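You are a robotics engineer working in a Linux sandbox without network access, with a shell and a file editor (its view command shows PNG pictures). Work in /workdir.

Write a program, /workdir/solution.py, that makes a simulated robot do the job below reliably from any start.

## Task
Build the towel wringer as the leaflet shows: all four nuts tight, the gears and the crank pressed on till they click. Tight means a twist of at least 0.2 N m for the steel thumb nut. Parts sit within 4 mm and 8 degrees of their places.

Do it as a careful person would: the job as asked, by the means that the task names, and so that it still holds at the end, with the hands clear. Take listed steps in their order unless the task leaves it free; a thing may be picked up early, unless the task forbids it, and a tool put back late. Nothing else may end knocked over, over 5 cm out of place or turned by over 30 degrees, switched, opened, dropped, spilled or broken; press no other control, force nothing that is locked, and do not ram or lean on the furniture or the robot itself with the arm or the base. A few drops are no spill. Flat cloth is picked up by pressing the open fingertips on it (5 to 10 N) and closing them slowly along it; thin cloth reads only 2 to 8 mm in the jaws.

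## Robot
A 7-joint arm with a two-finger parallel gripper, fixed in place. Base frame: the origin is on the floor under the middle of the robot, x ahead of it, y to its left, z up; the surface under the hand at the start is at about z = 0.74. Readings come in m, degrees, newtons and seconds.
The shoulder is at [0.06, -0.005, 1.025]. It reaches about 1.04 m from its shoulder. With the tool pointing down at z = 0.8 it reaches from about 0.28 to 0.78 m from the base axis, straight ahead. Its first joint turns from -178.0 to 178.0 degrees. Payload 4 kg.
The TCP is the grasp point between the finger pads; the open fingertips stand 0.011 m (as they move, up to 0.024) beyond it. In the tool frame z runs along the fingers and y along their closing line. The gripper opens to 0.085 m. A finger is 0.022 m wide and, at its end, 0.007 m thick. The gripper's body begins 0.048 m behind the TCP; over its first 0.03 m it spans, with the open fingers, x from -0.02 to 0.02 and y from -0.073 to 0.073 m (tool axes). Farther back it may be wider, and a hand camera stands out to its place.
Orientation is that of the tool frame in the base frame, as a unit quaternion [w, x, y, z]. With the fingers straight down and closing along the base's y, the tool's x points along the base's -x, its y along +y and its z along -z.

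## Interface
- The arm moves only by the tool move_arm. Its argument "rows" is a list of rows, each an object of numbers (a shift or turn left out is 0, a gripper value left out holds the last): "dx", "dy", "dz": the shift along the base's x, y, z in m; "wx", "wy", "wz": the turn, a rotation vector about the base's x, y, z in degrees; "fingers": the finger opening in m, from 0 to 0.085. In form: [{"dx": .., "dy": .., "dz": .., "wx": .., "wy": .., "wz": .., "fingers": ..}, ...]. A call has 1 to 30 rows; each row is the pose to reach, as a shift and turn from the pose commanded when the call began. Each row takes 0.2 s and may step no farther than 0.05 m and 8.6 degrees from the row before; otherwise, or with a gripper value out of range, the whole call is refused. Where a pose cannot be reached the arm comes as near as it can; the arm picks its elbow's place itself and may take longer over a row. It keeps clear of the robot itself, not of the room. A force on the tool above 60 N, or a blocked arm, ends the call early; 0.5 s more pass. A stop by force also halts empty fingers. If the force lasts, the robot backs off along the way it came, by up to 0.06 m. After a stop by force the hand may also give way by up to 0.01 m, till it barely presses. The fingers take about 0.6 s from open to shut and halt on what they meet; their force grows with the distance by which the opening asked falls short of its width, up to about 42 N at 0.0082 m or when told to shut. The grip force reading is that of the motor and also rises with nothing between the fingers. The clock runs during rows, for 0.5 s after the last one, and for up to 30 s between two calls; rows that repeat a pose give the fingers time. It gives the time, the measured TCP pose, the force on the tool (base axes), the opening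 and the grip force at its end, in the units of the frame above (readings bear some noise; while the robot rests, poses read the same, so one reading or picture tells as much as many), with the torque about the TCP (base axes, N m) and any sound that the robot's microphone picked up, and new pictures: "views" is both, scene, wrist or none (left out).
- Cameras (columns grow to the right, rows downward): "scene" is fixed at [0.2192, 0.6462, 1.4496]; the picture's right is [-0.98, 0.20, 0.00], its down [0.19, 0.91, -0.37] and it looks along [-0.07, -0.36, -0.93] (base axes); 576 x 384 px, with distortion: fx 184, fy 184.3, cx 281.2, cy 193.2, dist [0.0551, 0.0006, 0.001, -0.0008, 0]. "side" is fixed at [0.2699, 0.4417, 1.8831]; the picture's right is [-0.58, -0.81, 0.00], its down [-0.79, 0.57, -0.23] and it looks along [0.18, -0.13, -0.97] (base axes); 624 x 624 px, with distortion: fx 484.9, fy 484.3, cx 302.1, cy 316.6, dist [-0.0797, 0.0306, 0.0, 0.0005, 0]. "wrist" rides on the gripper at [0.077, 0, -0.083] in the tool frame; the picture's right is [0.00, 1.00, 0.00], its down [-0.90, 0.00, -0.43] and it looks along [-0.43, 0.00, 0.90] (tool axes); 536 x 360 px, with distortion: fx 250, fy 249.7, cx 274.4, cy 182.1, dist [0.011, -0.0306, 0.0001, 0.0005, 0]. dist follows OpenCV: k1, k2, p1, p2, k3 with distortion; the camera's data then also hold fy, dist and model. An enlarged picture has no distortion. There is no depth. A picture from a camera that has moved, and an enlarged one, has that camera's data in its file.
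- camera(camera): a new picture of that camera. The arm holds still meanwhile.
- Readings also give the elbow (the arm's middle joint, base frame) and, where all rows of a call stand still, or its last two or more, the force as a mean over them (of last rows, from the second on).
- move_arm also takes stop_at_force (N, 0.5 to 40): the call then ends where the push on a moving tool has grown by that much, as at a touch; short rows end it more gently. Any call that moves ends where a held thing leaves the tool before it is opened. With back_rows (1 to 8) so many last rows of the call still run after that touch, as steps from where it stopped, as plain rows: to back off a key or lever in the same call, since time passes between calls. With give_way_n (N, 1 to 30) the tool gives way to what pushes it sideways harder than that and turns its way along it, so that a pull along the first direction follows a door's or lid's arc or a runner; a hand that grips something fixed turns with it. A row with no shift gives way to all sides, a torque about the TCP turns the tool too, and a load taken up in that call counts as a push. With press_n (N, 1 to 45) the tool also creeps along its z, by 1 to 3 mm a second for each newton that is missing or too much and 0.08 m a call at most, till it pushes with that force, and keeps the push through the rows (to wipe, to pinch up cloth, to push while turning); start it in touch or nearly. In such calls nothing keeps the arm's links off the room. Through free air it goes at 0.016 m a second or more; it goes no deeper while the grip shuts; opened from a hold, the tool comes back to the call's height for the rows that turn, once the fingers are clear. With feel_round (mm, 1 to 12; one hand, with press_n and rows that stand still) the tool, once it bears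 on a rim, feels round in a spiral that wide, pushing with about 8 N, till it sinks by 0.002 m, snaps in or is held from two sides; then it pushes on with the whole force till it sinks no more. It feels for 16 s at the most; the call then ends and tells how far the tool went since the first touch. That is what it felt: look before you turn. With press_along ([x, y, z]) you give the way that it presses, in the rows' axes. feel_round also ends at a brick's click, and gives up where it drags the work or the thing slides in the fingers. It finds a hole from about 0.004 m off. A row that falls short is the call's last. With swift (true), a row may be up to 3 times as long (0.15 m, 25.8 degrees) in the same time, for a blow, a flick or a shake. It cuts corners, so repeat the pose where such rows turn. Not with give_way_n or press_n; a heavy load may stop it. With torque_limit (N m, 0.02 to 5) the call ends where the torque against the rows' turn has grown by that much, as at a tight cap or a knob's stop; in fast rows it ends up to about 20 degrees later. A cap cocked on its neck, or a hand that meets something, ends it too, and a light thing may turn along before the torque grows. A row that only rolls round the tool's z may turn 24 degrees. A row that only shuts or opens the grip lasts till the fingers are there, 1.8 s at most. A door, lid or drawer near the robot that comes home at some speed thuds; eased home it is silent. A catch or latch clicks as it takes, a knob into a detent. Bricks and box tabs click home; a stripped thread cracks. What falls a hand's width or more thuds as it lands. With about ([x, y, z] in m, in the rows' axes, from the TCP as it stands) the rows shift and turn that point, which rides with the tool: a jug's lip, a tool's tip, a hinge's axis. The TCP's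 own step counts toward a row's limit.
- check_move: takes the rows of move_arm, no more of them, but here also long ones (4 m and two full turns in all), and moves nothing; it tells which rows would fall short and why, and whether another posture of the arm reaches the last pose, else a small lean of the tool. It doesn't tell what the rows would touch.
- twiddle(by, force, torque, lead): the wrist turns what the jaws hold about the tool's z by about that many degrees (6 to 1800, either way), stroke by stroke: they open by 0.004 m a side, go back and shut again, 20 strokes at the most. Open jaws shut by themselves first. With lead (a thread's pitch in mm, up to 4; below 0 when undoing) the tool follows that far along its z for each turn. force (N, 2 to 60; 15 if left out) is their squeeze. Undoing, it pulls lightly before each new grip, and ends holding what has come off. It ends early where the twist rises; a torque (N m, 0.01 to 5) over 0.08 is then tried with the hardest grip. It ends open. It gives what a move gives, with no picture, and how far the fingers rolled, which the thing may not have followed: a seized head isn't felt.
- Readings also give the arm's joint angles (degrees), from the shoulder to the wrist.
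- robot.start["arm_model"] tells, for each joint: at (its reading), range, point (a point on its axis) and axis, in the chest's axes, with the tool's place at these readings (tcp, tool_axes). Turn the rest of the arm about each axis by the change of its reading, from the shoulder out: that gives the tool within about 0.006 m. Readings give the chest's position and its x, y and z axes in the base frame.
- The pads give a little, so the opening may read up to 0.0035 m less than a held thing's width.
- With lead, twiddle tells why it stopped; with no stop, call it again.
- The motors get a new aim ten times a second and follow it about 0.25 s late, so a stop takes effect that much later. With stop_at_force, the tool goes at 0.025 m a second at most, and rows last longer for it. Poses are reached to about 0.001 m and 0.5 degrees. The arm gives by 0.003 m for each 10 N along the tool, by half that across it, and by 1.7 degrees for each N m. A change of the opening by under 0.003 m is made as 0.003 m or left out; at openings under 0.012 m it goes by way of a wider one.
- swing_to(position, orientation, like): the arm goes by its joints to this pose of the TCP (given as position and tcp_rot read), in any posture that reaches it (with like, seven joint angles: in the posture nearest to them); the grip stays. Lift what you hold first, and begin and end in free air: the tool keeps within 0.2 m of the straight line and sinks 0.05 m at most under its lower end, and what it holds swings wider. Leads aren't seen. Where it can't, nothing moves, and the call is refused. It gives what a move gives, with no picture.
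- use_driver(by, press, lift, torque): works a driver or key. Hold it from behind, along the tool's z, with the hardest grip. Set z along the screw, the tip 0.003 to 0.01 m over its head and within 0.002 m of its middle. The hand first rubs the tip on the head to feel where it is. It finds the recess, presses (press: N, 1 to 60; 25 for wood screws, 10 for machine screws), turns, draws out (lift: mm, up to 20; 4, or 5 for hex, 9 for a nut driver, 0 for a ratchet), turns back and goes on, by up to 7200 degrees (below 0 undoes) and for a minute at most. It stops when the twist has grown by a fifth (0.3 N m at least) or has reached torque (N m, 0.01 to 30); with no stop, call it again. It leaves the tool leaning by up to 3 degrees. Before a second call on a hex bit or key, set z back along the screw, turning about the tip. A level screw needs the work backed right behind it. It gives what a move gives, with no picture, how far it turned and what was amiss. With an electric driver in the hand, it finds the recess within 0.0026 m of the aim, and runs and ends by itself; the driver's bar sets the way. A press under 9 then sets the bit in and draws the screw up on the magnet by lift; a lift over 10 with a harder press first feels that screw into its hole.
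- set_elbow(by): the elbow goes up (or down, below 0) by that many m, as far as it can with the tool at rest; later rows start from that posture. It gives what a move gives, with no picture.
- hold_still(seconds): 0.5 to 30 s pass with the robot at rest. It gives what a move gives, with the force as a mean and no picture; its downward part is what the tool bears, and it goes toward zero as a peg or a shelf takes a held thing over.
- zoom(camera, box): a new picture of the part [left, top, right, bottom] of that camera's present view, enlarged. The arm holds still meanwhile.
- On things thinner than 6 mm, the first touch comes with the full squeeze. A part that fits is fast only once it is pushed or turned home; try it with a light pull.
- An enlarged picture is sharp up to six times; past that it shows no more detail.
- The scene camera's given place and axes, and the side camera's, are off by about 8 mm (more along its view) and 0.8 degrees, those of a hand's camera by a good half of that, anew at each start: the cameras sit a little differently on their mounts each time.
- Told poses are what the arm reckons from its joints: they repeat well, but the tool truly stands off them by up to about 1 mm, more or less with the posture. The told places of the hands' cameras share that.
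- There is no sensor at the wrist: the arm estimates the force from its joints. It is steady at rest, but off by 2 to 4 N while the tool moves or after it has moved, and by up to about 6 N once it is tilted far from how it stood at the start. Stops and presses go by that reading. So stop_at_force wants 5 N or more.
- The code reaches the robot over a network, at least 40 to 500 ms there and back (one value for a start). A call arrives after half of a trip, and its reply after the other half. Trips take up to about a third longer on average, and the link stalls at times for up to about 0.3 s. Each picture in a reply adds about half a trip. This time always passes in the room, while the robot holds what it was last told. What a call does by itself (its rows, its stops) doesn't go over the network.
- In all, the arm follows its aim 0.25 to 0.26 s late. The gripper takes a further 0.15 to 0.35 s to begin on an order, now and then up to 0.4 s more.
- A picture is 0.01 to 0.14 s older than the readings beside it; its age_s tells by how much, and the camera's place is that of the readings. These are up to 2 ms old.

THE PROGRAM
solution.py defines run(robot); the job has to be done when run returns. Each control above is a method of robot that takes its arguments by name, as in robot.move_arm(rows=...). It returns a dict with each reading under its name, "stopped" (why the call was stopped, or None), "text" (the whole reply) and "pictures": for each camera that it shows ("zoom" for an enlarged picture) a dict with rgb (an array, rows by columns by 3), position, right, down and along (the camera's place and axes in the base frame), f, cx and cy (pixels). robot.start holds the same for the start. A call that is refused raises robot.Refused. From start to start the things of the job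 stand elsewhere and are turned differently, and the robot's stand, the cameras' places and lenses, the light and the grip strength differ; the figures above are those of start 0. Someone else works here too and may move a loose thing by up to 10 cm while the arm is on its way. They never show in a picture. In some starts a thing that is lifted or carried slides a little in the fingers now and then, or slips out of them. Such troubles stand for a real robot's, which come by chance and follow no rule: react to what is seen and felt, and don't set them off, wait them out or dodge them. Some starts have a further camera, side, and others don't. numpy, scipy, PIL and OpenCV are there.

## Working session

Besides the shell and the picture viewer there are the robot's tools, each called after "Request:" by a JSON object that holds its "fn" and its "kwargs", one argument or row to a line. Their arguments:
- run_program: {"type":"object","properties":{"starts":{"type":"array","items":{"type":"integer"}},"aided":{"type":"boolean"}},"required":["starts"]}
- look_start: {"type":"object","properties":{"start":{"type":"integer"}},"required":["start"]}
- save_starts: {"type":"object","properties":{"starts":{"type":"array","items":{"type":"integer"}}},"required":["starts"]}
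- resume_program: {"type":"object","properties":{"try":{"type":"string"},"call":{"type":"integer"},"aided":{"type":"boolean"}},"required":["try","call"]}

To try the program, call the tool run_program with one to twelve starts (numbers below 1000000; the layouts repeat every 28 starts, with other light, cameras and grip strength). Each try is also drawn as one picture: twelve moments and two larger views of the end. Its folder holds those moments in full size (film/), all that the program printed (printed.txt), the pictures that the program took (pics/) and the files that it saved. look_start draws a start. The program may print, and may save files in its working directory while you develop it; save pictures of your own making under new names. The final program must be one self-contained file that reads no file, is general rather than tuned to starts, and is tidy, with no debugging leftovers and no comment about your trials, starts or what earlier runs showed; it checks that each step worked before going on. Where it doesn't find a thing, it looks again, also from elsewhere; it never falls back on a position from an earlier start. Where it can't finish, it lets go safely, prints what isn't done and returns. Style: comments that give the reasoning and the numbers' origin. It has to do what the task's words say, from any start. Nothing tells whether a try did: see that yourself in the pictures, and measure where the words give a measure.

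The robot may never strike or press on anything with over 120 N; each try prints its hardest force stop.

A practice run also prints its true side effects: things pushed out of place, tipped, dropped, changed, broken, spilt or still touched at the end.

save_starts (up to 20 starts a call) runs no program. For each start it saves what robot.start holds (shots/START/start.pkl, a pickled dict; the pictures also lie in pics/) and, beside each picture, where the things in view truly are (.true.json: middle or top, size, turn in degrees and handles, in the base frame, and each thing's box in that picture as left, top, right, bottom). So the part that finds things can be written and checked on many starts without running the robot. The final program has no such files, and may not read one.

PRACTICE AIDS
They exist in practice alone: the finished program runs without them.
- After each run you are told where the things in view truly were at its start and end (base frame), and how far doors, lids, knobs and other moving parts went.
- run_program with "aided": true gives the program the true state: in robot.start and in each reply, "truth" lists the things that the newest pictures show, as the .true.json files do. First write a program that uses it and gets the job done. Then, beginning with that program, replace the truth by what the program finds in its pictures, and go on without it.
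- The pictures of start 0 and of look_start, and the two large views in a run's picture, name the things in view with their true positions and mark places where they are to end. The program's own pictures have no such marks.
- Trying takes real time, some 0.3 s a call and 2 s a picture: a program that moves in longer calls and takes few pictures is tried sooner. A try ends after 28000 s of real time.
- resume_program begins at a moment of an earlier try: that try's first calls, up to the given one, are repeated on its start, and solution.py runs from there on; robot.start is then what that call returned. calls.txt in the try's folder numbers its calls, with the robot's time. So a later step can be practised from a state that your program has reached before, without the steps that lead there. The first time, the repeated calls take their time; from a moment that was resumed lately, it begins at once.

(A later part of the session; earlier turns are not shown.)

```bash
cd /workdir && cat src/d_arm.py src/e_scene.py
```

```text
# ---------------------------------------------------------------------------------------------
# The arm and the hand.
# ---------------------------------------------------------------------------------------------

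# The lengths follow from robot.start["arm_model"]; the limits are its ranges less a reserve.
SHOULDER = np.array([60.0, 0.0, 1025.0])
UPPER_ARM, OFFSET, FOREARM, WRIST_TO_TCP = 420.8, 11.8, 314.3, 309.5
LINKS = (0 * Z, UPPER_ARM * Z - OFFSET * Y, OFFSET * Y, FOREARM * Z, 0 * Z, WRIST_TO_TCP * Z, 0 * Z)
JOINT_AXES = (Z, Y, -Z, Y, -Z, Y, -Z)
JOINT_LIMITS = np.array([93, 120, 170, 140, 167, 112, 167])     # the first: short of the mast
STRAIGHTEST_ELBOW = 12
STEEPEST_UPPER_ARM = 6      # upright, the first and third joints wander against each other

# The hand camera's nominal pose in the tool frame, for choosing where to look from.
CAMERA = from_axes(Y, (-0.903, 0, -0.429), (-0.429, 0, 0.903), (77, 0, -83))
FINGERS_DOWN = turn(180 * X)
WIDE_OPEN = 85


class Trouble(Exception):
    """A step did not work out; the message tells what was seen or felt."""


def fingertip(opening):
    """How far the fingertips stand beyond the TCP: they swing on links 57 mm long."""
    return 24 - 57.15 * (0.9945 - np.sqrt(1 - ((opening / 2 - 6) / 57.15) ** 2))


@lru_cache(maxsize=None)
def finger_shape(opening):
    tip, half = fingertip(opening), opening / 2
    return Shape([*mirrored((-11, 11), (half, half + 7.5), (tip - 38, tip)),
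                  *mirrored((-8, 8), (half + 7, half + 15), (tip - 38, tip - 6)),
                  *mirrored((-14, 14), (half + 1, half + 32), (tip - 64, tip - 36)),
                  *mirrored((-20, 20), (0.6 * half, 62 + 0.13 * opening), (-110, tip - 59)),
                  slab(20, 40, -110, -68)], step=5)


# The gripping faces of the open fingers, as the camera shows them.
PAD_FACES = Shape(mirrored((-11, 11), (42.85, 42.9), (-26.5, 10.9)), step=1)


# The gripper's base, the wrist, and the camera housings on it.
WRIST_SHAPE = Shape([*lathe((-90, 39), (-135, 39), (-135, 48), (-360, 48)),
                     Box((38, 100), (-13, 13), (-130, -80)), Box((38, 80), (-47, 47), (-176, -137)),
                     Box((-54, -38), (-17, 17), (-136, -99))], step=10)


def chain(joints):
    """The pose before each joint, and last the tool's."""
    poses = [shift(*SHOULDER)]
    for angle, axis, link in zip(joints, JOINT_AXES, LINKS):
        poses.append(poses[-1] @ turn(angle * axis) @ shift(*link))
    return poses[:-1] + [poses[-1] @ turn(180 * Z)]


def tool_pose(joints):
    return chain(joints)[-1]


def pose_error(joints, offsets):
    """What takes a told pose to the true one, where the joints stand offsets beyond their readings."""
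    return tool_pose(joints + offsets) @ inv(tool_pose(joints))


def allowed(joints):
    # Bent the other way, the wrist is kept near straight: getting farther takes a wide sweep.
    return np.all(np.abs(joints) <= JOINT_LIMITS) and joints[1] > STEEPEST_UPPER_ARM and joints[5] > -45


def posture(pose, bend=1):
    """Joint angles for a tool pose, elbow up and wrist bent to the side bend; None if none."""
    wrist = pose[:3, 3] - WRIST_TO_TCP * pose[:3, 2] - SHOULDER
    cos = (wrist @ wrist - UPPER_ARM ** 2 - FOREARM ** 2) / (2 * UPPER_ARM * FOREARM)
    if abs(cos) > np.cos(np.radians(STRAIGHTEST_ELBOW)):
        return None
    bearing, elbow = heading(wrist), np.degrees(np.arccos(cos))
    shoulder = (heading((wrist[2], norm(wrist[:2])))
                - heading((UPPER_ARM + FOREARM * cos, FOREARM * np.sqrt(1 - cos ** 2))))
    rest = (turn(bearing * Z) @ turn((shoulder + elbow) * Y))[:3, :3].T @ pose[:3, :3]
    joints = np.array([bearing, shoulder, 0, elbow, -heading(bend * rest[:, 2]),
                       bend * angle_between(rest[:, 2], Z), heading(bend * rest[2])])
    return joints if allowed(joints) else None


def strain(joints):
    """How awkward a posture is: near a limit, with a stretched elbow or a straight wrist."""
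    return (np.sum((joints / JOINT_LIMITS) ** 8) + max(0, 1.6 - joints[3] / 25)
            + max(0, 3 - abs(joints[5]) / 8) + 3 * (joints[5] < 0))


def best_posture(pose):
    """The posture with the wrist bent the usual way, else the other one, else None."""
    usual = posture(pose)
    return posture(pose, -1) if usual is None else usual


def follows(joints, poses):
    """Whether the arm gets from a posture (or None) through near poses without a leap of a joint."""
    for pose in poses if joints is not None else ():
        before, joints = joints, posture(pose, np.sign(joints[5]) or 1)
        if joints is None or np.abs(joints - before).max() > 50:
            return False
    return joints is not None


def between(start, end, step, turn_step=8.0):
    """Poses evenly spaced on the straight way after start, up to end."""
    move, rotvec = end[:3, 3] - start[:3, 3], rotvec_of(end @ inv(start))
    count = max(1, int(np.ceil(max(norm(move) / step, norm(rotvec) / turn_step))))
    return [shift(*move * k / count) @ turn(rotvec * k / count, start[:3, 3]) @ start
            for k in range(1, count + 1)]


def sweep(start, end):
    """Postures 2.5 degrees apart on the line in the joints from start to end."""
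    return np.linspace(start, end, 2 + int(np.abs(end - start).max() / 2.5))


class Arm:
    """The robot's calls, in mm and poses.

    Rows count from the pose last commanded, which is not told, and round which the arm scatters
    by 0.3 mm. It is kept in aim: taken from the reading where the robot has set it itself, and
    then bettered by the mean of further readings.
    """

    def __init__(self, robot):
        self.robot, self.reply = robot, robot.start
        self.offsets = np.zeros(7)      # by how much the joints truly stand beyond their readings
        self.aim, self.readings = self.pose, 1
        self.heard = ""

    @property
    def error(self):
        return pose_error(self.joints, self.offsets)

    @property
    def pose(self):
        pose = shift(*1000 * np.array(self.reply["position"]))
        pose[:3, :3] = Rotation.from_quat(np.roll(self.reply["tcp_rot"], -1)).as_matrix()
        return self.error @ pose

    @property
    def joints(self):
        return np.array(self.reply["joint angles"])

    @property
    def opening(self):
        return 1000 * self.reply["width"]

    def call(self, name, **arguments):
        """Make a call that moves the arm; gives why it was stopped, or None."""
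        try:
            self.reply = getattr(self.robot, name)(**arguments)
        except self.robot.Refused as refusal:
            raise Trouble(f"{name} was refused: {refusal}") from None
        self.aim, self.readings = self.pose, 1
        self.heard += str(self.reply.get("heard", ""))
        return self.reply["stopped"]

    def trim(self):
        """Count the last reading toward aim; the tool must stand free."""
        self.readings = min(self.readings + 1, 4)
        miss = np.r_[(self.pose - self.aim)[:3, 3], rotvec_of(self.pose @ inv(self.aim))]
        miss /= self.readings
        self.aim = shift(*miss[:3]) @ turn(miss[3:], self.aim[:3, 3]) @ self.aim

    def follow(self, poses, opening=None, **options):
        for done in range(0, len(poses), 30):
            start, *part = inv(self.error) @ [self.aim, *poses[done:done + 30]]     # as told
            rows, readings = [], self.readings
            for pose in part:
                values = np.r_[(pose - start)[:3, 3] / 1000, rotvec_of(pose @ inv(start))]
                rows.append(dict(zip(("dx", "dy", "dz", "wx", "wy", "wz"), values.tolist())))
                if opening is not None:
                    rows[-1]["fingers"] = float(min(opening, WIDE_OPEN)) / 1000
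            if self.call("move_arm", rows=rows, **options):
                break
            if set(options) <= {"stop_at_force", "torque_limit"}:
                self.aim, self.readings = self.error @ part[-1], readings
        return self.reply["stopped"]

    def move(self, pose, step=30, turn_step=8.0, **options):
        """Go straight to a pose, step mm a row; the last row is doubled to let the arm settle."""
        return self.follow(between(self.aim, pose, step, turn_step) + [pose], **options)

    def grip(self, opening):
        self.follow([self.aim], opening)

    def swing(self, joints):
        """Go to a posture on a line in the joints."""
        poses = [tool_pose(step) for step in sweep(self.joints, joints)]
        # swing_to keeps to that line only where the tool neither strays nor dips much on it.
        stray = np.array([pose[:3, 3] for pose in poses])
        stray -= np.linspace(stray[0], stray[-1], len(stray))
        if norm(stray, axis=1).max() > 150 or stray[:, 2].min() < -35:
            return self.swing((self.joints + joints) / 2) or self.swing(joints)
        quaternion = np.roll(Rotation.from_matrix(poses[-1][:3, :3]).as_quat(), 1)
        try:
            return self.call("swing_to", position=(poses[-1][:3, 3] / 1000).tolist(),
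                             orientation=quaternion.tolist(), like=joints.tolist())
        except Trouble:
            # Rows take the tool the same way, but leave the elbow's place to the arm.
            return self.follow([pose for start, end in zip([self.aim] + poses[1:], poses[1:])
                                for pose in between(start, end, 30)] + poses[-1:])


# ---------------------------------------------------------------------------------------------
# What stands where, and the ways between.
# ---------------------------------------------------------------------------------------------

class Thing:
    def __init__(self, kind, pose):
        self.kind, self.pose = kind, pose
        self.built_in = None        # its pose in the frame's axes, once it is there

    @property
    def centre(self):
        return apply(self.pose, self.kind.shape.centre)


def gap(bodies, others, enough=30.0):
    """The least distance between two lists of (shape, pose), up to enough."""
    for one, two in itertools.product(bodies, others):
        apart = norm(apply(one[1], one[0].centre) - apply(two[1], two[0].centre))
        if apart < one[0].radius + two[0].radius + max(enough, 0):
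            for (shape, pose), (other, other_pose) in ((one, two), (two, one)):
                points = apply(inv(pose) @ other_pose, other.feelers)
                near = np.all(np.abs(points - shape.centre) < shape.half + max(enough, 0), axis=1)
                if near.any():
                    enough = min(enough, shape.distance(points[near]).min())
    return enough


def depth_in(outline, points):
    """How far inside a convex outline on the table each point is."""
    return -np.max(points[:, :2] @ outline.equations[:, :2].T + outline.equations[:, 2], axis=1)


def hand_bodies(pose, opening):
    return [(finger_shape(round(opening)), pose), (WRIST_SHAPE, pose)]


def around_shoulder(bearing, radius, height):
    return apply(turn(bearing * Z), (radius, 0, height)) + SHOULDER * (1, 1, 0)


def from_shoulder(point):
    """A point's bearing and level distance from the shoulder."""
    return heading(point - SHOULDER), norm((point - SHOULDER)[:2])


def looking(eye, target, roll=0):
    """The tool pose for a look from eye at target; unrolled, the camera is on the far side."""
    along = unit(target - eye)
    right = unit(np.cross(np.cross(along, np.cross(eye - SHOULDER, Z)), along))
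    return from_axes(right, np.cross(along, right), along, eye) @ turn(roll * Z) @ inv(CAMERA)


def raised(pose, height, bend):
    """Postures for a pose taken up to a height: straight up first, then farther and farther aside."""
    out = unit((apply(pose, -WRIST_TO_TCP * Z) - SHOULDER) * (1, 1, 0))
    ways = [0 * out, -10 * out] + [far * apply(turn(angle * Z), out) for far in (25, 50, 90, 150)
                                   for angle in (180, 0, 135, -135, 90, -90)]
    for way in ways if height > pose[2, 3] else ways[:1]:
        joints = posture(shift(*way[:2], max(0, height - pose[2, 3])) @ pose, bend)
        if joints is not None:
            yield joints


class Scene:
    def __init__(self):
        self.table = 740.0
        self.things = []
        # (shape, pose) of the robot's column, and later of the racks and of the leaflet's prop
        self.fixtures = [(Shape(lathe((-285, 120), (150, 120)), step=20), shift(*SHOULDER))]
        self.frame = None
        self.extent = None      # the outline of where the kit lay at first
        self.bounds = None      # the outline that the hand keeps within, for fear of walls

    def fence(self):
        centres = np.array([thing.centre for thing in self.things])
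        self.extent = ConvexHull(np.vstack([ring(at, Z, 1, np.inf)[0] for at in centres])[:, :2])
        self.bounds = ConvexHull(np.vstack([ring(SHOULDER, Z, 420, 50)[0]] + [
            ring(at, Z, 160, 50)[0] for at in centres])[:, :2])

    def of(self, kind):
        return [thing for thing in self.things if thing.kind is kind]

    def bodies(self, *left_out):
        return [(thing.kind.shape, thing.pose) for thing in self.things if thing not in left_out]

    def move(self, thing, pose):
        thing.pose = pose
        for other in self.things:
            if thing is self.frame and other.built_in is not None:
                other.pose = pose @ other.built_in

    def admits(self, thing):
        """Whether a new thing's place is not taken by a known one."""
        if thing.kind is LEAFLET and (self.frame.centre - thing.centre) @ thing.pose[:3, 2] < 0:
            return False        # it faces the work
        others = self.bodies() + self.fixtures * (thing.kind not in FIXTURES)
        return (gap([(thing.kind.shape, thing.pose)], others, 1) > -2
                and all(norm(thing.centre - other.centre) > 12 for other in self.things))

    def screens(self, thing, pose, tool):
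        """Whether other things hide much of a thing at a pose from the camera on the tool."""
        eye, points = apply(tool, CAMERA[:3, 3]), apply(pose, thing.kind.rough.points)
        return np.mean(np.any([shape.hides(apply(inv(at), eye), apply(inv(at), points), 1.0)
                               for shape, at in self.bodies(thing)], axis=0)) > 0.4

    def room(self, bodies, *left_out, enough=30.0):
        """How far some bodies keep from the table and from all on it, up to enough."""
        corners = np.vstack([apply(pose, shape.corners) for shape, pose in bodies])
        if self.bounds:
            enough = min(enough, depth_in(self.bounds, corners).min())
        return gap(bodies, self.bodies(*left_out) + self.fixtures,
                   min(enough, corners[:, 2].min() - self.table))
```

```bash
cd /workdir && cat src/f_grasp.py
```

```text
# ---------------------------------------------------------------------------------------------
# Where the parts go, and how to hold them for it.
# ---------------------------------------------------------------------------------------------

class Seat:
    """A part's place in the frame's axes; the gears are at the frame's +x end.

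    The part comes in against the direction out, and can first catch on something entry mm from
    home. Where the hand can't follow it all the way, it may slide the last drop mm by itself.
    The last thread mm are screwed.
    """

    def __init__(self, kind, pose, entry, drop=0, thread=0, out=Z):
        self.kind, self.pose, self.out = kind, pose, out
        self.entry, self.drop, self.thread = entry, drop, thread


LOWER_SHAFT, UPPER_SHAFT = shift(z=82.5) @ turn(90 * Y), shift(z=126.5) @ turn(90 * Y)

# In the leaflet's order. The heights are the parts' sizes added up.
SEATS = [Seat(PAN, shift(z=12), 3),
         *[Seat(BLOCK, shift(s * UPRIGHT_X, 0, 65), 88, drop=24) for s in SIDES],
         Seat(LOWER_ROLLER, LOWER_SHAFT, 30),
         *[Seat(BOARD, shift(0, s * PEG_Y, 95), 13) for s in SIDES],
         Seat(UPPER_ROLLER, UPPER_SHAFT, 36),
         *[Seat(SADDLE, shift(s * UPRIGHT_X, 0, 138), 15, drop=10) for s in SIDES],
         *[Seat(SPRING, shift(s * UPRIGHT_X, 0, 152), 10) for s in SIDES],
         Seat(BRIDGE, shift(z=180), 22),
         *[Seat(NUT, shift(*at, 188), 14, thread=6) for at in STUDS],
         Seat(GEAR, shift(113) @ LOWER_SHAFT, 31, out=X),
         Seat(GEAR, shift(113) @ UPPER_SHAFT, 12, out=X),
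         Seat(CRANK, shift(127.5) @ LOWER_SHAFT, 16, out=X)]

Grasp = namedtuple("Grasp", "pose width point cost")    # pose: the tool's, in the part's axes
# The part's pose, the tool's in its axes, and the mm by which the fingers open and the part falls.
Station = namedtuple("Station", "pose tool play drop")
Plan = namedtuple("Plan", "cost thing grasp pick place")


def pinches(point, closing, approach, width, depths, cost=0.0, leans=range(-180, 180, 15),
            lean_cost=0.02, lead=0):
    """Grasps round a point: leaning about the closing line, with the tips depths beyond it.

    On a low part, leaning pads go on by up to lead mm, so that their lowest corners bear on it.
    """
    grasps = []
    for side, lean, (rank, depth) in itertools.product(SIDES, leans, enumerate(depths)):
        pose = (from_axes(np.cross(side * closing, approach), side * closing, approach, point)
                @ shift(lead * np.sin(np.radians(2 * lean))) @ turn(lean * Y)
                @ shift(z=depth - fingertip(width)))
        grasps.append(Grasp(pose, width, np.array(point, float),
                            cost + 0.5 * rank + lean_cost * min(abs(lean), 60)))
    return grasps


def bar_pinches(middle, along, approach, width, depths, offsets, rolls=(0,)):
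    """Grasps across a long part, best near its middle and with the nearer end well in view."""
    grasps = []
    for offset, roll in itertools.product(offsets, rolls):
        rolled = apply(turn(roll * along), approach)
        deeper = np.add(depths, width / 2 * np.sin(np.radians(abs(roll))))      # for the upper finger
        for grasp in pinches(middle + offset * along, np.cross(rolled, along), rolled, width, deeper,
                             abs(offset) / 30 + abs(roll) / 3, range(-50, 51, 10), 0.01):
            ends = apply(inv(grasp.pose @ CAMERA), middle + np.outer(SIDES, 115 * along))
            shown = np.all(ends[:, 1] > -0.68 * ends[:, 2])
            grasps.append(grasp._replace(cost=grasp.cost + 2 * (not shown)))
    return grasps


GRASPS = {
    PAN: bar_pinches(11 * Z, X, -Z, 54, (2, -2), (0, 15, 30)),
    BLOCK: (pinches(13 * Z, X, -Z, 23, (-2, 4)) + pinches(13 * Z, Y, -Z, 34, (4, -2), 1)
            + pinches(13 * Z, Z, X, 26, (4, -2), 1)),
    LOWER_ROLLER: bar_pinches(3 * Z, Z, X, 44, (12, 7), (0, 10, -10)),
    UPPER_ROLLER: bar_pinches(0 * Z, Z, X, 44, (12, 7), (0, 10, -10)),
    BOARD: bar_pinches(4 * Z, X, -Z, 44, (8, 5, 2), (0, 20, 35, 90), (0, 5, -5, 10, -10, 15, -15)),
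    SADDLE: pinches(9.3 * Z, X, -Z, 23, (2, -1)) + pinches(9.3 * Z, Y, -Z, 34, (4, -1), 1),
    SPRING: pinches(13 * Z, X, -Z, 17.5, (3, -1)),
    BRIDGE: bar_pinches(4 * Z, X, -Z, 32, (8, 5, 2, -1), (0, 15, 28)),
    NUT: pinches(7.5 * Z, X, -Z, 25.5, (3, 0, -3)),
    GEAR: pinches(5 * Z, X, -Z, 44, (3, 0, -2.5, -6), lead=8),
    CRANK: (pinches(8 * Z, Y, -Z, 22, (3, 1, -2), lead=8)
            + pinches(61 * X + 30 * Z, X, -Z, 18.5, (8, 4, 1), 1)),
}


def likes(kind, pose):
    """The poses in which a kind looks the same as in this one."""
    return [pose @ turn(angle * Z) for angle in range(0, 360, kind.period or 10)]


def reaches(poses, grasp):
    """(effort, part's pose) for those of the poses at which the arm can hold the grasp."""
    found = []
    for pose in poses:
        tool = pose @ grasp.pose
        joints = best_posture(tool) if tool[2, 2] < -0.2 else None
        if joints is not None:
            found.append((strain(joints) + 1 + tool[2, 2] + 3 * abs(tool[2, 1]), pose))
    return sorted(found, key=first)


def finger_play(scene, thing, pose, tool, width, way, plays):
    """By how much the fingers can be open round a thing and on the way off it; None if not at all."""
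    if (scene.room(hand_bodies(tool, width), thing, enough=2) < 1.2
            or not follows(best_posture(tool), [shift(*share * way) @ tool for share in (0.3, 0.6, 1)])):
        return None
    for play in plays:
        if (gap(hand_bodies(tool, width + play), [(thing.kind.shape, pose)], 2) >= 1.5
                and all(scene.room(hand_bodies(shift(*share * way) @ tool, width + play), thing,
                                   enough=2) >= 1.2 for share in (0, 0.1, 0.25, 0.45, 0.7, 1))):
            return play
    return None


def picks_of(scene, thing, grasp, reached):
    """(effort, Station) for those of the reached poses at which the fingers get at a thing."""
    # A small thing in a tight spot may be taken askew: the jaws turn it square as they shut.
    skews = (0, 12, -12, 24, -24) if thing.kind in (BLOCK, SADDLE) else (0,)
    for skew, blind, (effort, pose) in itertools.product(skews, (False, True), reached):
        tool = turn(skew * Z, apply(pose, grasp.point)) @ pose @ grasp.pose
        if scene.screens(thing, pose, tool @ shift(z=-55)) != blind:
            continue
        play = finger_play(scene, thing, pose, tool, grasp.width, -60 * tool[:3, 2],
                           np.array([14, 9, 5]) + abs(skew) / 2)
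        if play:
            hand = [body for back in (0, 25, 50) for body in hand_bodies(tool @ shift(z=-back), grasp.width)]
            tight = 10 - gap(hand, scene.bodies(thing) + scene.fixtures, 10)
            yield (effort + (14 - play) / 8 + tight / 6 + abs(skew) / 2 + 2 * blind,
                   Station(pose, inv(pose) @ tool, play, 0))


def places_of(scene, thing, grasp, reached, seat):
    """(effort, Station) for those of the reached poses at which the fingers can leave a thing."""
    way = scene.frame.pose[:3, :3] @ seat.out * (seat.entry + 30) if seat else 40 * Z
    for (effort, pose), drop in itertools.product(reached, range(0, (seat.drop if seat else 0) + 1, 2)):
        held = shift(z=drop) @ pose
        play = finger_play(scene, thing, held, held @ grasp.pose, grasp.width, way, (8,))
        if play:
            yield effort + drop / 12, Station(pose, grasp.pose, play, drop)


def plan_move(scene, thing, start, goal, seat=None):
    """The best Plan to take a thing from start to goal (its seat, or a place on the table)."""
    kind = thing.kind
    starts, goals = likes(kind, start), likes(kind, goal)
    options = []
    for grasp in GRASPS[kind]:
        # A nut is turned about the tool's z; the crank is pushed on by its hub.
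        if seat and (kind is NUT and grasp.pose[2, 2] > -0.999 or kind is CRANK and grasp.point[0]):
            continue
        picks = reaches(starts, grasp)
        places = picks and reaches(goals, grasp)
        if places:
            options.append((grasp.cost + picks[0][0] + places[0][0], grasp, picks, places))
    best = None
    for hope, grasp, picks, places in sorted(options, key=first):
        if best and hope > best.cost - 0.2:
            break
        pick = min(itertools.islice(picks_of(scene, thing, grasp, picks), 3), key=first, default=None)
        place = pick and next(places_of(scene, thing, grasp, places, seat), None)
        if place and (not best or grasp.cost + pick[0] + place[0] < best.cost):
            best = Plan(grasp.cost + pick[0] + place[0], thing, grasp, pick[1], place[1])
    return best


def free_spots(scene, thing):
    """Spots in easy reach with the most room round them. Amid the kit, there is surely table."""
    spots = np.array([around_shoulder(bearing, radius, scene.table)
                      for bearing in range(-88, 89, 4) for radius in range(400, 641, 30)])
    spots = spots[depth_in(scene.extent, spots) > 15]
    room = np.min([shape.distance(apply(inv(pose), spots + height * Z)) - height / 2
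                   for shape, pose in scene.bodies(thing) + scene.fixtures for height in (5, 90)], 0)
    merit = np.minimum(room, thing.kind.shape.radius + 50) - norm(spots - thing.centre, axis=1) / 25
    chosen = []
    for spot in spots[np.argsort(-merit)]:
        if all(norm(spot - other) > 55 for other in chosen):
            chosen.append(spot)
    return chosen[:5]


def stopovers(scene, thing, rests):
    """Poses in which a thing can be put down, the handiest first."""
    kind = thing.kind
    for spot, rest in itertools.product(free_spots(scene, thing), rests):
        period = (kind.period or 1) if abs(rest[2, 2]) > 0.99 else 360
        for yaw in range(0, period, 45):
            pose = (shift(*spot) @ turn((from_shoulder(spot)[0] + yaw) * Z)
                    @ shift(*-apply(rest, kind.shape.centre)[:2]) @ rest)
            if gap([(kind.shape, pose)], scene.bodies(thing) + scene.fixtures) > 12:
                yield pose


def plan_stopover(scene, thing, seat):
    """A Plan that puts a thing down where it can be gripped anew for its seat, or None."""
    kind = thing.kind

    def by_way_of(rests, onward):
        # The cheapest of the first few stopovers that lead on, and the costs from each that does.
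        options, costs = [], []
        for pose in stopovers(scene, thing, rests):
            cost = onward(pose)
            if cost < np.inf:
                costs.append((cost, pose))
                plan = plan_move(scene, thing, thing.pose, pose)
                options += [(plan.cost + cost, plan)] if plan else []
            if len(options) == 6 or len(costs) == 16:
                break
        return min(options, key=first, default=(0, None))[1], sorted(costs, key=first)

    def cost_of(start, goal, seat=None):
        plan = plan_move(scene, thing, start, goal, seat)
        return plan.cost if plan else np.inf

    plan, lasts = by_way_of([kind.rests[len(kind.laid) - 1]],
                            lambda pose: cost_of(pose, scene.frame.pose @ seat.pose, seat))
    # What lies on its head, or with its top away from the robot, is stood up in two goes.
    return plan or by_way_of(
        [rest for rest in kind.rests if abs(rest[2, 2]) < 0.1],
        lambda pose: min([cost + cost_of(pose, last) for cost, last in lasts[:8]], default=np.inf))[0]


# The frame is slid by a grip across both posts of one upright, with the palm above its studs.
FRAME_GRASP = Grasp(shift(UPRIGHT_X, 0, 164) @ FINGERS_DOWN, 72, np.array([UPRIGHT_X, 0, 150]), 0)
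# Drawn sideways there, a plate that bears on its corners turns about this point by itself. A turn
# about any other point takes a torque that wrings the posts out of the fingers.
PIVOT = -130 * X
# The room that the wringer takes once it is built; nothing could be lifted from under its boards.
BUILT = Shape([slab(125, 92, 0, 200)], step=10)


def handy(scene, pose, spare):
    """Whether the nuts, gears and crank can be put on a frame at this pose, give or take spare mm."""
    def reached(tools):
        postures = (posture(shift(*way) @ tool) for tool in tools
                    for way in spare * np.array([X, -X, Y, -Y]))
        return all(joints is not None and joints[3] > 20 for joints in postures)

    def pushes(places, slants):
        for dip, spin in slants:
            tools = [pose @ shift(out, 0, height) @ turn(spin * X) @ turn(-dip * Y)
                     @ from_axes(Z, Y, -X, 22 * X) for out, height in places]
            if reached(tools) and scene.room(hand_bodies(tools[0], 52), *scene.things) > 10:
                return True
        return False

    crank = [(CRANK.rough, pose @ shift(out) @ SEATS[-1].pose) for out in (0, 45)]
    return (reached(shift(*at) @ turn(from_shoulder(at)[0] * Z) @ FINGERS_DOWN
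                    for at in apply(pose, [(*stud, 255) for stud in STUDS]))
            and pushes(((180, 82), (118, 82), (160, 126)), ((30, 0), (30, 25), (30, -25)))
            and pushes(((182, 82), (135, 82)), ((30, 0), (45, 0)))
            and scene.room(crank, *scene.things) > 5 + spare / 8)


def frame_grip(way):
    """The handier tool pose, in the frame's axes, for sliding it through some poses; or None."""
    options = []
    for roll in (0, 180):
        grip = FRAME_GRASP.pose @ turn(roll * Z)
        path = [posture(pose @ shift(z=up) @ grip) for pose in way for up in (0, 70)]
        if all(joints is not None for joints in path) and np.ptp(path, axis=0).max() < 180:
            options.append((max(map(strain, path)), grip))
    return min(options, key=first, default=(0, None))[1]


def plan_slide(scene):
    """The least slide that makes the frame handy: its poses, and the loose things in its way.

    Held by one end, it is drawn lengthways, turned, and drawn again. The poses have that end at +x.
    """
    frame, best = scene.frame, None
    riding = [thing for thing in scene.things if thing is frame or thing.built_in is not None]
    small = [thing for thing in scene.things if thing.kind.shape.radius < 70 and thing not in riding]
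    options = [((abs(pull) + abs(more)) / 50 + abs(angle) / 20, start, pull, angle, more)
               for start in likes(FRAME, frame.pose) for pull in range(-80, 201, 20)
               for angle in range(-60, 61, 5) for more in range(-90, 91, 30)]
    for cost, start, pull, angle, more in sorted(options, key=first):
        if best and cost > best[0]:
            break
        end = start @ shift(pull) @ turn(angle * Z, PIVOT) @ shift(more)
        if (depth_in(scene.extent, apply(end, np.outer(SIDES, UPRIGHT_X * X))).min() < -20
                or not any(handy(scene, pose, 12) for pose in likes(FRAME, end))):
            continue
        way = [start @ shift(a * pull) @ turn(b * angle * Z, PIVOT) @ shift(c * more)
               for a, b, c in np.clip((np.arange(13)[:, None] - (0, 4, 10)) / (4, 6, 2), 0, 1)]
        bodies = [(FRAME.rough, pose) for pose in way] + [(BUILT, end)]
        if (frame_grip(way) is not None
                and gap(bodies, scene.bodies(*riding, *small) + scene.fixtures) > 10):
            blocking = [thing for thing in small if gap(bodies, [(thing.kind.shape, thing.pose)]) < 14]
            if not best or cost + 2 * len(blocking) < best[0]:
                best = cost + 2 * len(blocking), way, blocking
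    if not best:
        raise Trouble("there is no room to bring the frame within reach")
    return best[1:]
```

```bash
cd /workdir && cat src/g_look.py
```

```text
# ---------------------------------------------------------------------------------------------
# Getting about and finding things.
# ---------------------------------------------------------------------------------------------

BUMP = 15                               # N; well over the drift of the force reading
BERTH = 18                              # mm that a fast move keeps from all things
FAINT = 0.22                            # edge support under which a thing is surely not there
PLAIN = 0.55                            # edge support that leaves no doubt


def calibrate(pose, sights, pad_sights):
    """The camera's mount, the frame's pose and the joints' offsets, from views round the frame.

    sights are (view of the frame, joint angles); they fix the mount's shift to about 1 mm. That
    shift counts against the fingers, so pad_sights, (view of their pads, told tool pose), then get
    the greater weight.
    """
    # The mount is said to be off by about 5 mm (more along the view) and 0.5 degrees, and the
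    # tool by up to 1 mm, which is 0.1 degrees at a joint.
    doubt = np.array([6, 6, 12, 0.6, 0.6, 0.6, 20, 20, 0.3, 0.01, 0.01, 5] + 7 * [0.1])

    def unpack(unknowns):
        mount, offsets = motion(unknowns[:6]), unknowns[12:]
        for view, joints in sights:
            view.pose = pose_error(joints, offsets) @ view.told @ mount
        for view, _ in pad_sights:
            view.pose = view.told @ mount
        return mount, pose @ motion(unknowns[6:12]), offsets

    def refine(unknowns, reaches, pads):
        for reach in reaches:
            frame, matches, rates = unpack(unknowns)[1], [], []
            for view, joints in sights:
                for match in matches_of([view], FRAME.shape, frame, reach):
                    matches.append(match)
                    rates.append(np.column_stack(
                        [-match.rates(view.pose), match.rates(pose @ shift(*unknowns[6:9]))]
                        + [-match.rates(at)[:, 3:] @ axis
                           for at, axis in zip(chain(joints), JOINT_AXES)]))
            for view, tool in pads:
                for match in 4 * matches_of([view], PAD_FACES, tool, reach / 2):
                    matches.append(match)
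                    rates.append(np.pad(-match.rates(view.pose), ((0, 0), (0, 13))))
            unknowns = unknowns + settle(matches, rates, doubt, unknowns)
        return sum(match.support().mean() for match in matches), unknowns

    _, rough = refine(np.zeros(19), (16, 12, 8, 6, 4, 3, 2, 1.5), [])
    # The pads have several edges close together, so they are fitted from several sides.
    return unpack(max((refine(rough + np.pad(nudge, (0, 16)), (3, 2, 1.5, 1, 1, 1), pad_sights)
                       for nudge in 1.5 * np.array([0 * X, X, -X, Y, -Y])), key=first)[1])


class Scout:
    """Moves the hand through free air, and keeps the scene up to date with the hand's camera."""

    def __init__(self, robot):
        self.robot, self.arm, self.scene = robot, Arm(robot), Scene()
        self.held, self.hold = None, None       # the thing in the fingers, and its pose there
        self.mount = np.eye(4)
        picture = robot.camera(camera="wrist")["pictures"]["wrist"]
        self.white = table_colour([picture["rgb"]])
        self.lens = View(picture, self.white)
        self.camera = inv(self.arm.pose) @ self.lens.told

    def load(self, pose):
        return [(self.held.kind.shape, pose @ self.hold)] if self.held else []

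    def clearance(self, pose, enough):
        """How far the hand and its load keep from all else at a pose, up to enough."""
        return self.scene.room(hand_bodies(pose, self.arm.opening) + self.load(pose), self.held,
                               enough=enough)

    def passable(self, poses, margin):
        return all(self.clearance(pose, margin) >= margin for pose in poses)

    def sweeps_free(self, *postures, margin=BERTH):
        return all(self.passable(map(tool_pose, sweep(*leg)), margin)
                   for leg in zip(postures, postures[1:]))

    def open_to(self, opening):
        if not self.held and abs(opening - self.arm.opening) > 1.5:
            self.arm.grip(opening)

    def above(self, pose, joints, height, margin=BERTH):
        """A posture like joints at a height, with a free straight way to a pose; None if none."""
        tightest = self.clearance(pose, 2) - 1
        for option in raised(pose, height, np.sign(joints[5]) or 1):
            way = between(pose, tool_pose(option), 12)
            # The wrist's two rolls may trade against each other, but neither can go round.
            if (np.abs(option - joints).max() < 120 and self.passable(way[-1:], margin)
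                    and self.passable(way, tightest)):
                return option
        return None

    def detour(self, starts, ends):
        """Postures from one of starts to one of ends, by way of a third that is ever farther off."""
        dice = np.random.default_rng(0)
        for width in np.linspace(0.3, 1.5, 300) if starts and ends else ():
            start, end = dice.choice(starts), dice.choice(ends)
            via = (start + end) / 2 + width * dice.normal(size=7) * (10, 15, 0, 20, 30, 25, 40)
            if allowed(via) and via[3] > STRAIGHTEST_ELBOW and self.sweeps_free(start, via, end):
                return start, via, end
        raise Trouble("there is no free way")

    def route(self, goal, joints):
        """Postures, from above the tool to above a pose, between which the arm can swing freely."""
        ups, overs = [], []
        for height in self.scene.table + np.arange(70, 440, 30):
            for options, end in ((ups, (self.arm.aim, self.arm.joints)), (overs, (goal, joints))):
                option = self.above(*end, height)
                options += [] if option is None else [option]
            if ups and overs and self.sweeps_free(ups[-1], overs[-1]):
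                return ups[-1], overs[-1]
        if overs and not ups:
            # The arm is in a posture of its own choosing, and has to swing out of that.
            for _ in range(8):
                if self.clearance(self.arm.aim, 70) < 70:
                    self.ease(shift(z=30) @ self.arm.aim)
            ups = [self.arm.joints]
        return self.detour(ups, overs)

    def travel(self, goal):
        """Go up, over and down to a pose, no higher than the things on the way ask for."""
        arm, joints = self.arm, best_posture(goal)
        if joints is None:
            raise Trouble("a pose is out of reach")
        if np.abs(joints - arm.joints).max() < 30:
            if self.passable(between(arm.aim, goal, 12), 60):
                return self.freely(arm.move(goal))
            if self.passable(between(arm.aim, goal, 12), 3):
                return self.ease(goal)
        up, *onward = self.route(goal, joints)
        log("route", len(onward), tool_pose(up)[2, 3] - self.scene.table)
        if norm((tool_pose(up) - arm.aim)[:3, 3]) > 2:
            self.freely(arm.move(tool_pose(up), 20))
        # Where the elbow has wandered it is set right first, for which the hand may have to rise.
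        for _ in range(4):
            if any(self.sweeps_free(arm.joints, end, margin=BERTH - 6) for end in (onward[0], up)):
                break
            arm.move(shift(z=30) @ arm.aim, 15)
        if not self.sweeps_free(arm.joints, onward[0], margin=BERTH - 6):
            onward.insert(0, up)
        for joints in onward:
            self.freely(arm.swing(joints))
        if norm((goal - arm.aim)[:3, 3]) > 2:
            self.ease(goal)

    def ease(self, goal):
        """Go straight to a pose near things, slowly enough to stop at an unforeseen touch."""
        start = self.arm.aim
        stopped = self.arm.move(goal, 15, stop_at_force=BUMP)
        # The stop goes by the growth of the force, so a push could build up over short moves.
        if stopped or norm(self.arm.reply["wrist_force"]) > BUMP + 3:
            self.arm.move(between(self.arm.aim, start, 15)[0], 5)
            self.freely(stopped or "the hand bears on something")
        self.arm.trim()

    @staticmethod
    def freely(stopped):
        if stopped:
            raise Trouble(f"a move through free air ended early ({stopped})")

    def pixel_of(self, point):
        self.lens.pose = self.arm.pose @ self.camera @ self.mount
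        self.lens.hand = hand_bodies(self.arm.pose, self.arm.opening)[:1]
        return self.lens.project(point)

    def picture(self, target=None, radius=0):
        """A new view; with a target, enlarged to radius mm round it (six times at most)."""
        if target is None:
            picture = self.robot.camera(camera="wrist")["pictures"]["wrist"]
        else:
            middle, size = self.pixel_of(target), self.lens.size
            half = np.minimum(max(30, radius * self.lens.scale(target)) * size / size[1], size / 2)
            middle = np.clip(middle, half, size - half)
            box = np.r_[middle - half, middle + half].tolist()
            picture = self.robot.zoom(camera="wrist", box=box)["pictures"]["zoom"]
        view = View(picture, self.white, self.mount, self.arm.error)
        view.hand = hand_bodies(self.arm.pose, self.arm.opening)[:1]
        return view

    def past(self, views, *left_out):
        """The views, knowing that all things but those left out may hide something."""
        for view in views:
            view.blockers = self.scene.bodies(*left_out)
        return views

    def overview(self, bearing, radius):
        """A look at the table from 440 mm above it, where the hand clears all that stands there."""
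        eye = around_shoulder(np.clip(bearing, -88, 88), 410 + 0.29 * radius, self.scene.table + 440)
        return looking(eye, around_shoulder(bearing, radius, self.scene.table))

    def find_frame(self):
        """Find the frame, and calibrate the camera, the joints and the table's height on it."""
        guesses, pictures, rest = [], [], shift(z=self.scene.table)
        self.arm.grip(WIDE_OPEN)
        for bearing, enough in ((25, 0.55), (60, 0.3), (-10, 0.2), (-45, 0.12), (-75, 0.12)):
            self.freely(self.arm.swing(posture(self.overview(bearing, 520))))
            view = self.picture()
            pictures.append(view.rgb)
            view.white = self.white = table_colour(pictures)
            guesses += [(score * likeness([view], FRAME, pose), pose)
                        for score, pose in scan(view, FRAME, rest)]
            score, pose = max(guesses, key=first, default=(0, None))
            log("frame", score)
            if score > enough:
                break
        else:
            raise Trouble("the frame is not to be seen")
        middle = apply(pose, 110 * Z)
        bearing, radius = from_shoulder(middle)
        sights, pad_sights = [], []
        for aside, nearer, roll in ((24, 90, 0), (0, 80, 75), (0, 30, 0), (-24, 90, 0), (0, 80, -75)):
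            eyes = [around_shoulder(bearing + share * aside, max(420, radius - nearer) + out,
                                    self.scene.table + 420)
                    for share in (1, 0.7, 0.4) for out in (0, 30, 60, 90)]
            postures = [posture(looking(eye, middle, share * roll)) for share in (1, 0.6) for eye in eyes]
            joints = next((joints for joints in postures if joints is not None), None)
            if joints is not None:
                self.freely(self.arm.swing(joints))
                pads = self.picture(apply(self.arm.pose, -8 * Z), 40)
                pads.hand = []
                pad_sights.append((pads, inv(self.arm.error) @ self.arm.pose))
                sights += [(self.picture(apply(pose, (s * UPRIGHT_X, 0, 120)), 95), self.arm.joints)
                           for s in SIDES]
        self.mount, pose, self.arm.offsets = calibrate(pose, sights, pad_sights)
        self.arm.aim, views = self.arm.pose, list(map(first, sights))
        pose, support = fit(views, FRAME.shape, pose, (1, 1, 0.1, 0.02, 0.02, 1), (1,))
        log("mount", self.mount[:3, 3], rotvec_of(self.mount), pose[:3, 3], heading(pose[:, 0]), support, len(views), self.arm.offsets)
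        if support < FRAME.sure:
            raise Trouble("the frame does not look as expected")
        self.scene.table, self.scene.frame = pose[2, 3], Thing(FRAME, pose)
        self.scene.things.append(self.scene.frame)

    def close_up(self, thing, views=(), doubt=ON_TABLE, reaches=(5, 3, 2, 1.2, 0.8, 0.8)):
        """Fit a thing in a new enlarged view and the given ones: its pose, score and all views."""
        kind = thing.kind
        views = self.past([*views, self.picture(thing.centre, kind.shape.radius + 6)], thing)
        # A wide search can take a chamfer's one edge for its other, so it has to do clearly better.
        narrow, wide = (fit(views, kind.shape, thing.pose, np.maximum(doubt, kind.wobble), some)
                        for some in (reaches[-3:], reaches))
        pose, support = wide if wide[1] > narrow[1] + 0.04 else narrow
        log("close_up", kind.name, pose[:3, 3], (pose - thing.pose)[:3, 3], rotvec_of(pose @ inv(thing.pose)), "%.2f %.2f" % (support, likeness(views, kind, pose)))
        return pose, support, views

    def lie_of(self, thing, views, support):
        """The best of all the ways in which a fallen thing may lie there: its support and pose."""
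        scene, kind = self.scene, thing.kind
        options = [(support - 0.05, thing.pose)]
        for rest, yaw in itertools.product(kind.rests, range(0, 360, 30)):
            flat = shift(z=scene.table) @ turn((heading(thing.pose[:, 0]) + yaw) * Z) @ rest
            way = thing.centre - apply(flat, kind.shape.centre)
            if way[2] < 15:
                options.append(fit(views, kind.shape, shift(*way[:2]) @ flat,
                                   np.maximum(ON_TABLE, kind.wobble), (6, 4, 3, 2, 1.2, 0.8))[::-1])
            pose, support = fit(views, kind.shape, shift(*way) @ flat, ASKEW, (6, 4, 3, 2, 1.2, 0.8))
            # Askew it must lean on something, and fit better than so loose a fit does anyway.
            if (-2 < gap([(kind.shape, pose)], scene.bodies() + scene.fixtures) < 3
                    and apply(pose, kind.shape.corners)[:, 2].min() > scene.table - 2):
                options.append((support - 0.06, pose))
        log("lie", np.array(sorted(map(first, options))[::-1][:8]), options[0][0], max(options, key=first)[1][2])
        return max(options, key=first)

    def confirm(self, thing, stands, doubt, fallen):
        """Refine and score a guess in an enlarged view from the best stand; from two if it fell."""
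        outline = apply(thing.pose, thing.kind.shape.corners)

        def merit(stand):
            return (stand[1].sees(outline, 10).mean() - norm(stand[1].eye - thing.centre) / 1500
                    + 0.03 * (norm((stand[0] - self.arm.pose)[:3, 3]) < 5))

        views = []
        for stand, _ in sorted(stands, key=merit, reverse=True)[:1 + fallen]:
            if norm((stand - self.arm.pose)[:3, 3]) > 5:
                self.travel(stand)
            thing.pose, support, views = self.close_up(thing, views, doubt)
            if support < FAINT:
                return 0
        if fallen:
            support, thing.pose = self.lie_of(thing, views, support)
        if thing.kind in SHAFT_ENDS:
            end, ways = SHAFT_ENDS[thing.kind], [thing.pose, thing.pose @ turn(180 * X)]
            shown = [fit([self.picture(apply(way, end.centre), 30)], end, way, [0.3] * 6, (1,))[1]
                     for way in ways]
            log("ends", np.array(shown))
            thing.pose = ways[int(np.argmax(shown))]
            support *= max(shown) > min(shown) + 0.1
        return support * min(1, likeness(views, thing.kind, thing.pose) / 0.3)

    def guesses(self, kind, stands, fallen):
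        """(hint, pose, doubt) of where a kind may lie: on the table, then on top of other things."""
        scene, views = self.scene, [view for _, view in stands]
        rests = [shift(z=scene.table) @ rest for rest in kind.laid + kind.rests * fallen]
        for hint, pose in candidates(self.past(views), kind, rests):
            yield hint, pose, ON_TABLE
        rests = [shift(z=scene.table + ledge) @ rest for ledge in LEDGES for rest in kind.rests * fallen]
        # Nothing stays on the largest bodies, which are the leaflet and the robot's column.
        props = [body for body in scene.bodies() + scene.fixtures if body[0].radius < 200]
        for hint, pose in candidates(self.past(views), kind, rests, props):
            yield hint, pose, ASKEW

    def search(self, kinds, stands, fallen=False):
        """Add to the scene those missing things of the kinds that the stands' views show."""
        scene = self.scene
        for kind in self.missing(kinds):
            tried = []
            for hint, pose, doubt in self.guesses(kind, stands, fallen):
                thing = Thing(kind, pose)
                near = [score for score, other in tried if norm(thing.centre - other.centre) < 15]
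                if hint > 0.15 and len(near) < 2 and sum(near) < kind.sure + 0.1 and scene.admits(thing):
                    log("candidate", kind.name, "%.2f" % hint, thing.centre)
                    score = hint if kind is LEAFLET else self.confirm(thing, stands, doubt, fallen)
                    tried.append((score, thing))
                if len(scene.of(kind)) + sum(score > kind.sure + 0.1 for score, _ in tried) >= kind.count:
                    break
            for score, thing in sorted(tried, key=first, reverse=True):
                if score > kind.sure and len(scene.of(kind)) < kind.count and scene.admits(thing):
                    scene.things.append(thing)
                    if kind in FIXTURES and not fallen:
                        scene.fixtures.append((FIXTURES[kind], thing.pose))

    def look_from(self, places):
        """The stands (tool pose, view) of overviews at those (bearing, radius) that can be got at."""
        stands = []
        for pose in itertools.starmap(self.overview, places):
            if posture(pose) is not None and self.passable([pose], BERTH):
                self.travel(pose)
                self.open_to(WIDE_OPEN)
                view = self.picture()
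                view.hand += self.load(self.arm.pose)
                stands.append((self.arm.pose, view))
        return stands

    def missing(self, kinds=KINDS):
        return [kind for kind in kinds if len(self.scene.of(kind)) < kind.count]

    def survey(self, kinds=KINDS, fallen=False):
        """Look over the whole table for what is missing, then again from farther out."""
        bearing, _ = from_shoulder(self.scene.frame.centre)
        rounds = ([(aside, 420) for aside in (-66, -44, -22, 0, 22, 44)]
                  + [(aside, 700) for aside in (32, 10, -12, -36)],
                  [(aside, 620) for aside in (-55, -25, 0, 20)]
                  + [(aside, 350) for aside in (33, 11, -11, -33, -55)])
        for places in rounds:
            if self.missing(kinds):
                stands = self.look_from([(bearing + aside, out) for aside, out in places])
                self.search(kinds, stands, fallen)
```

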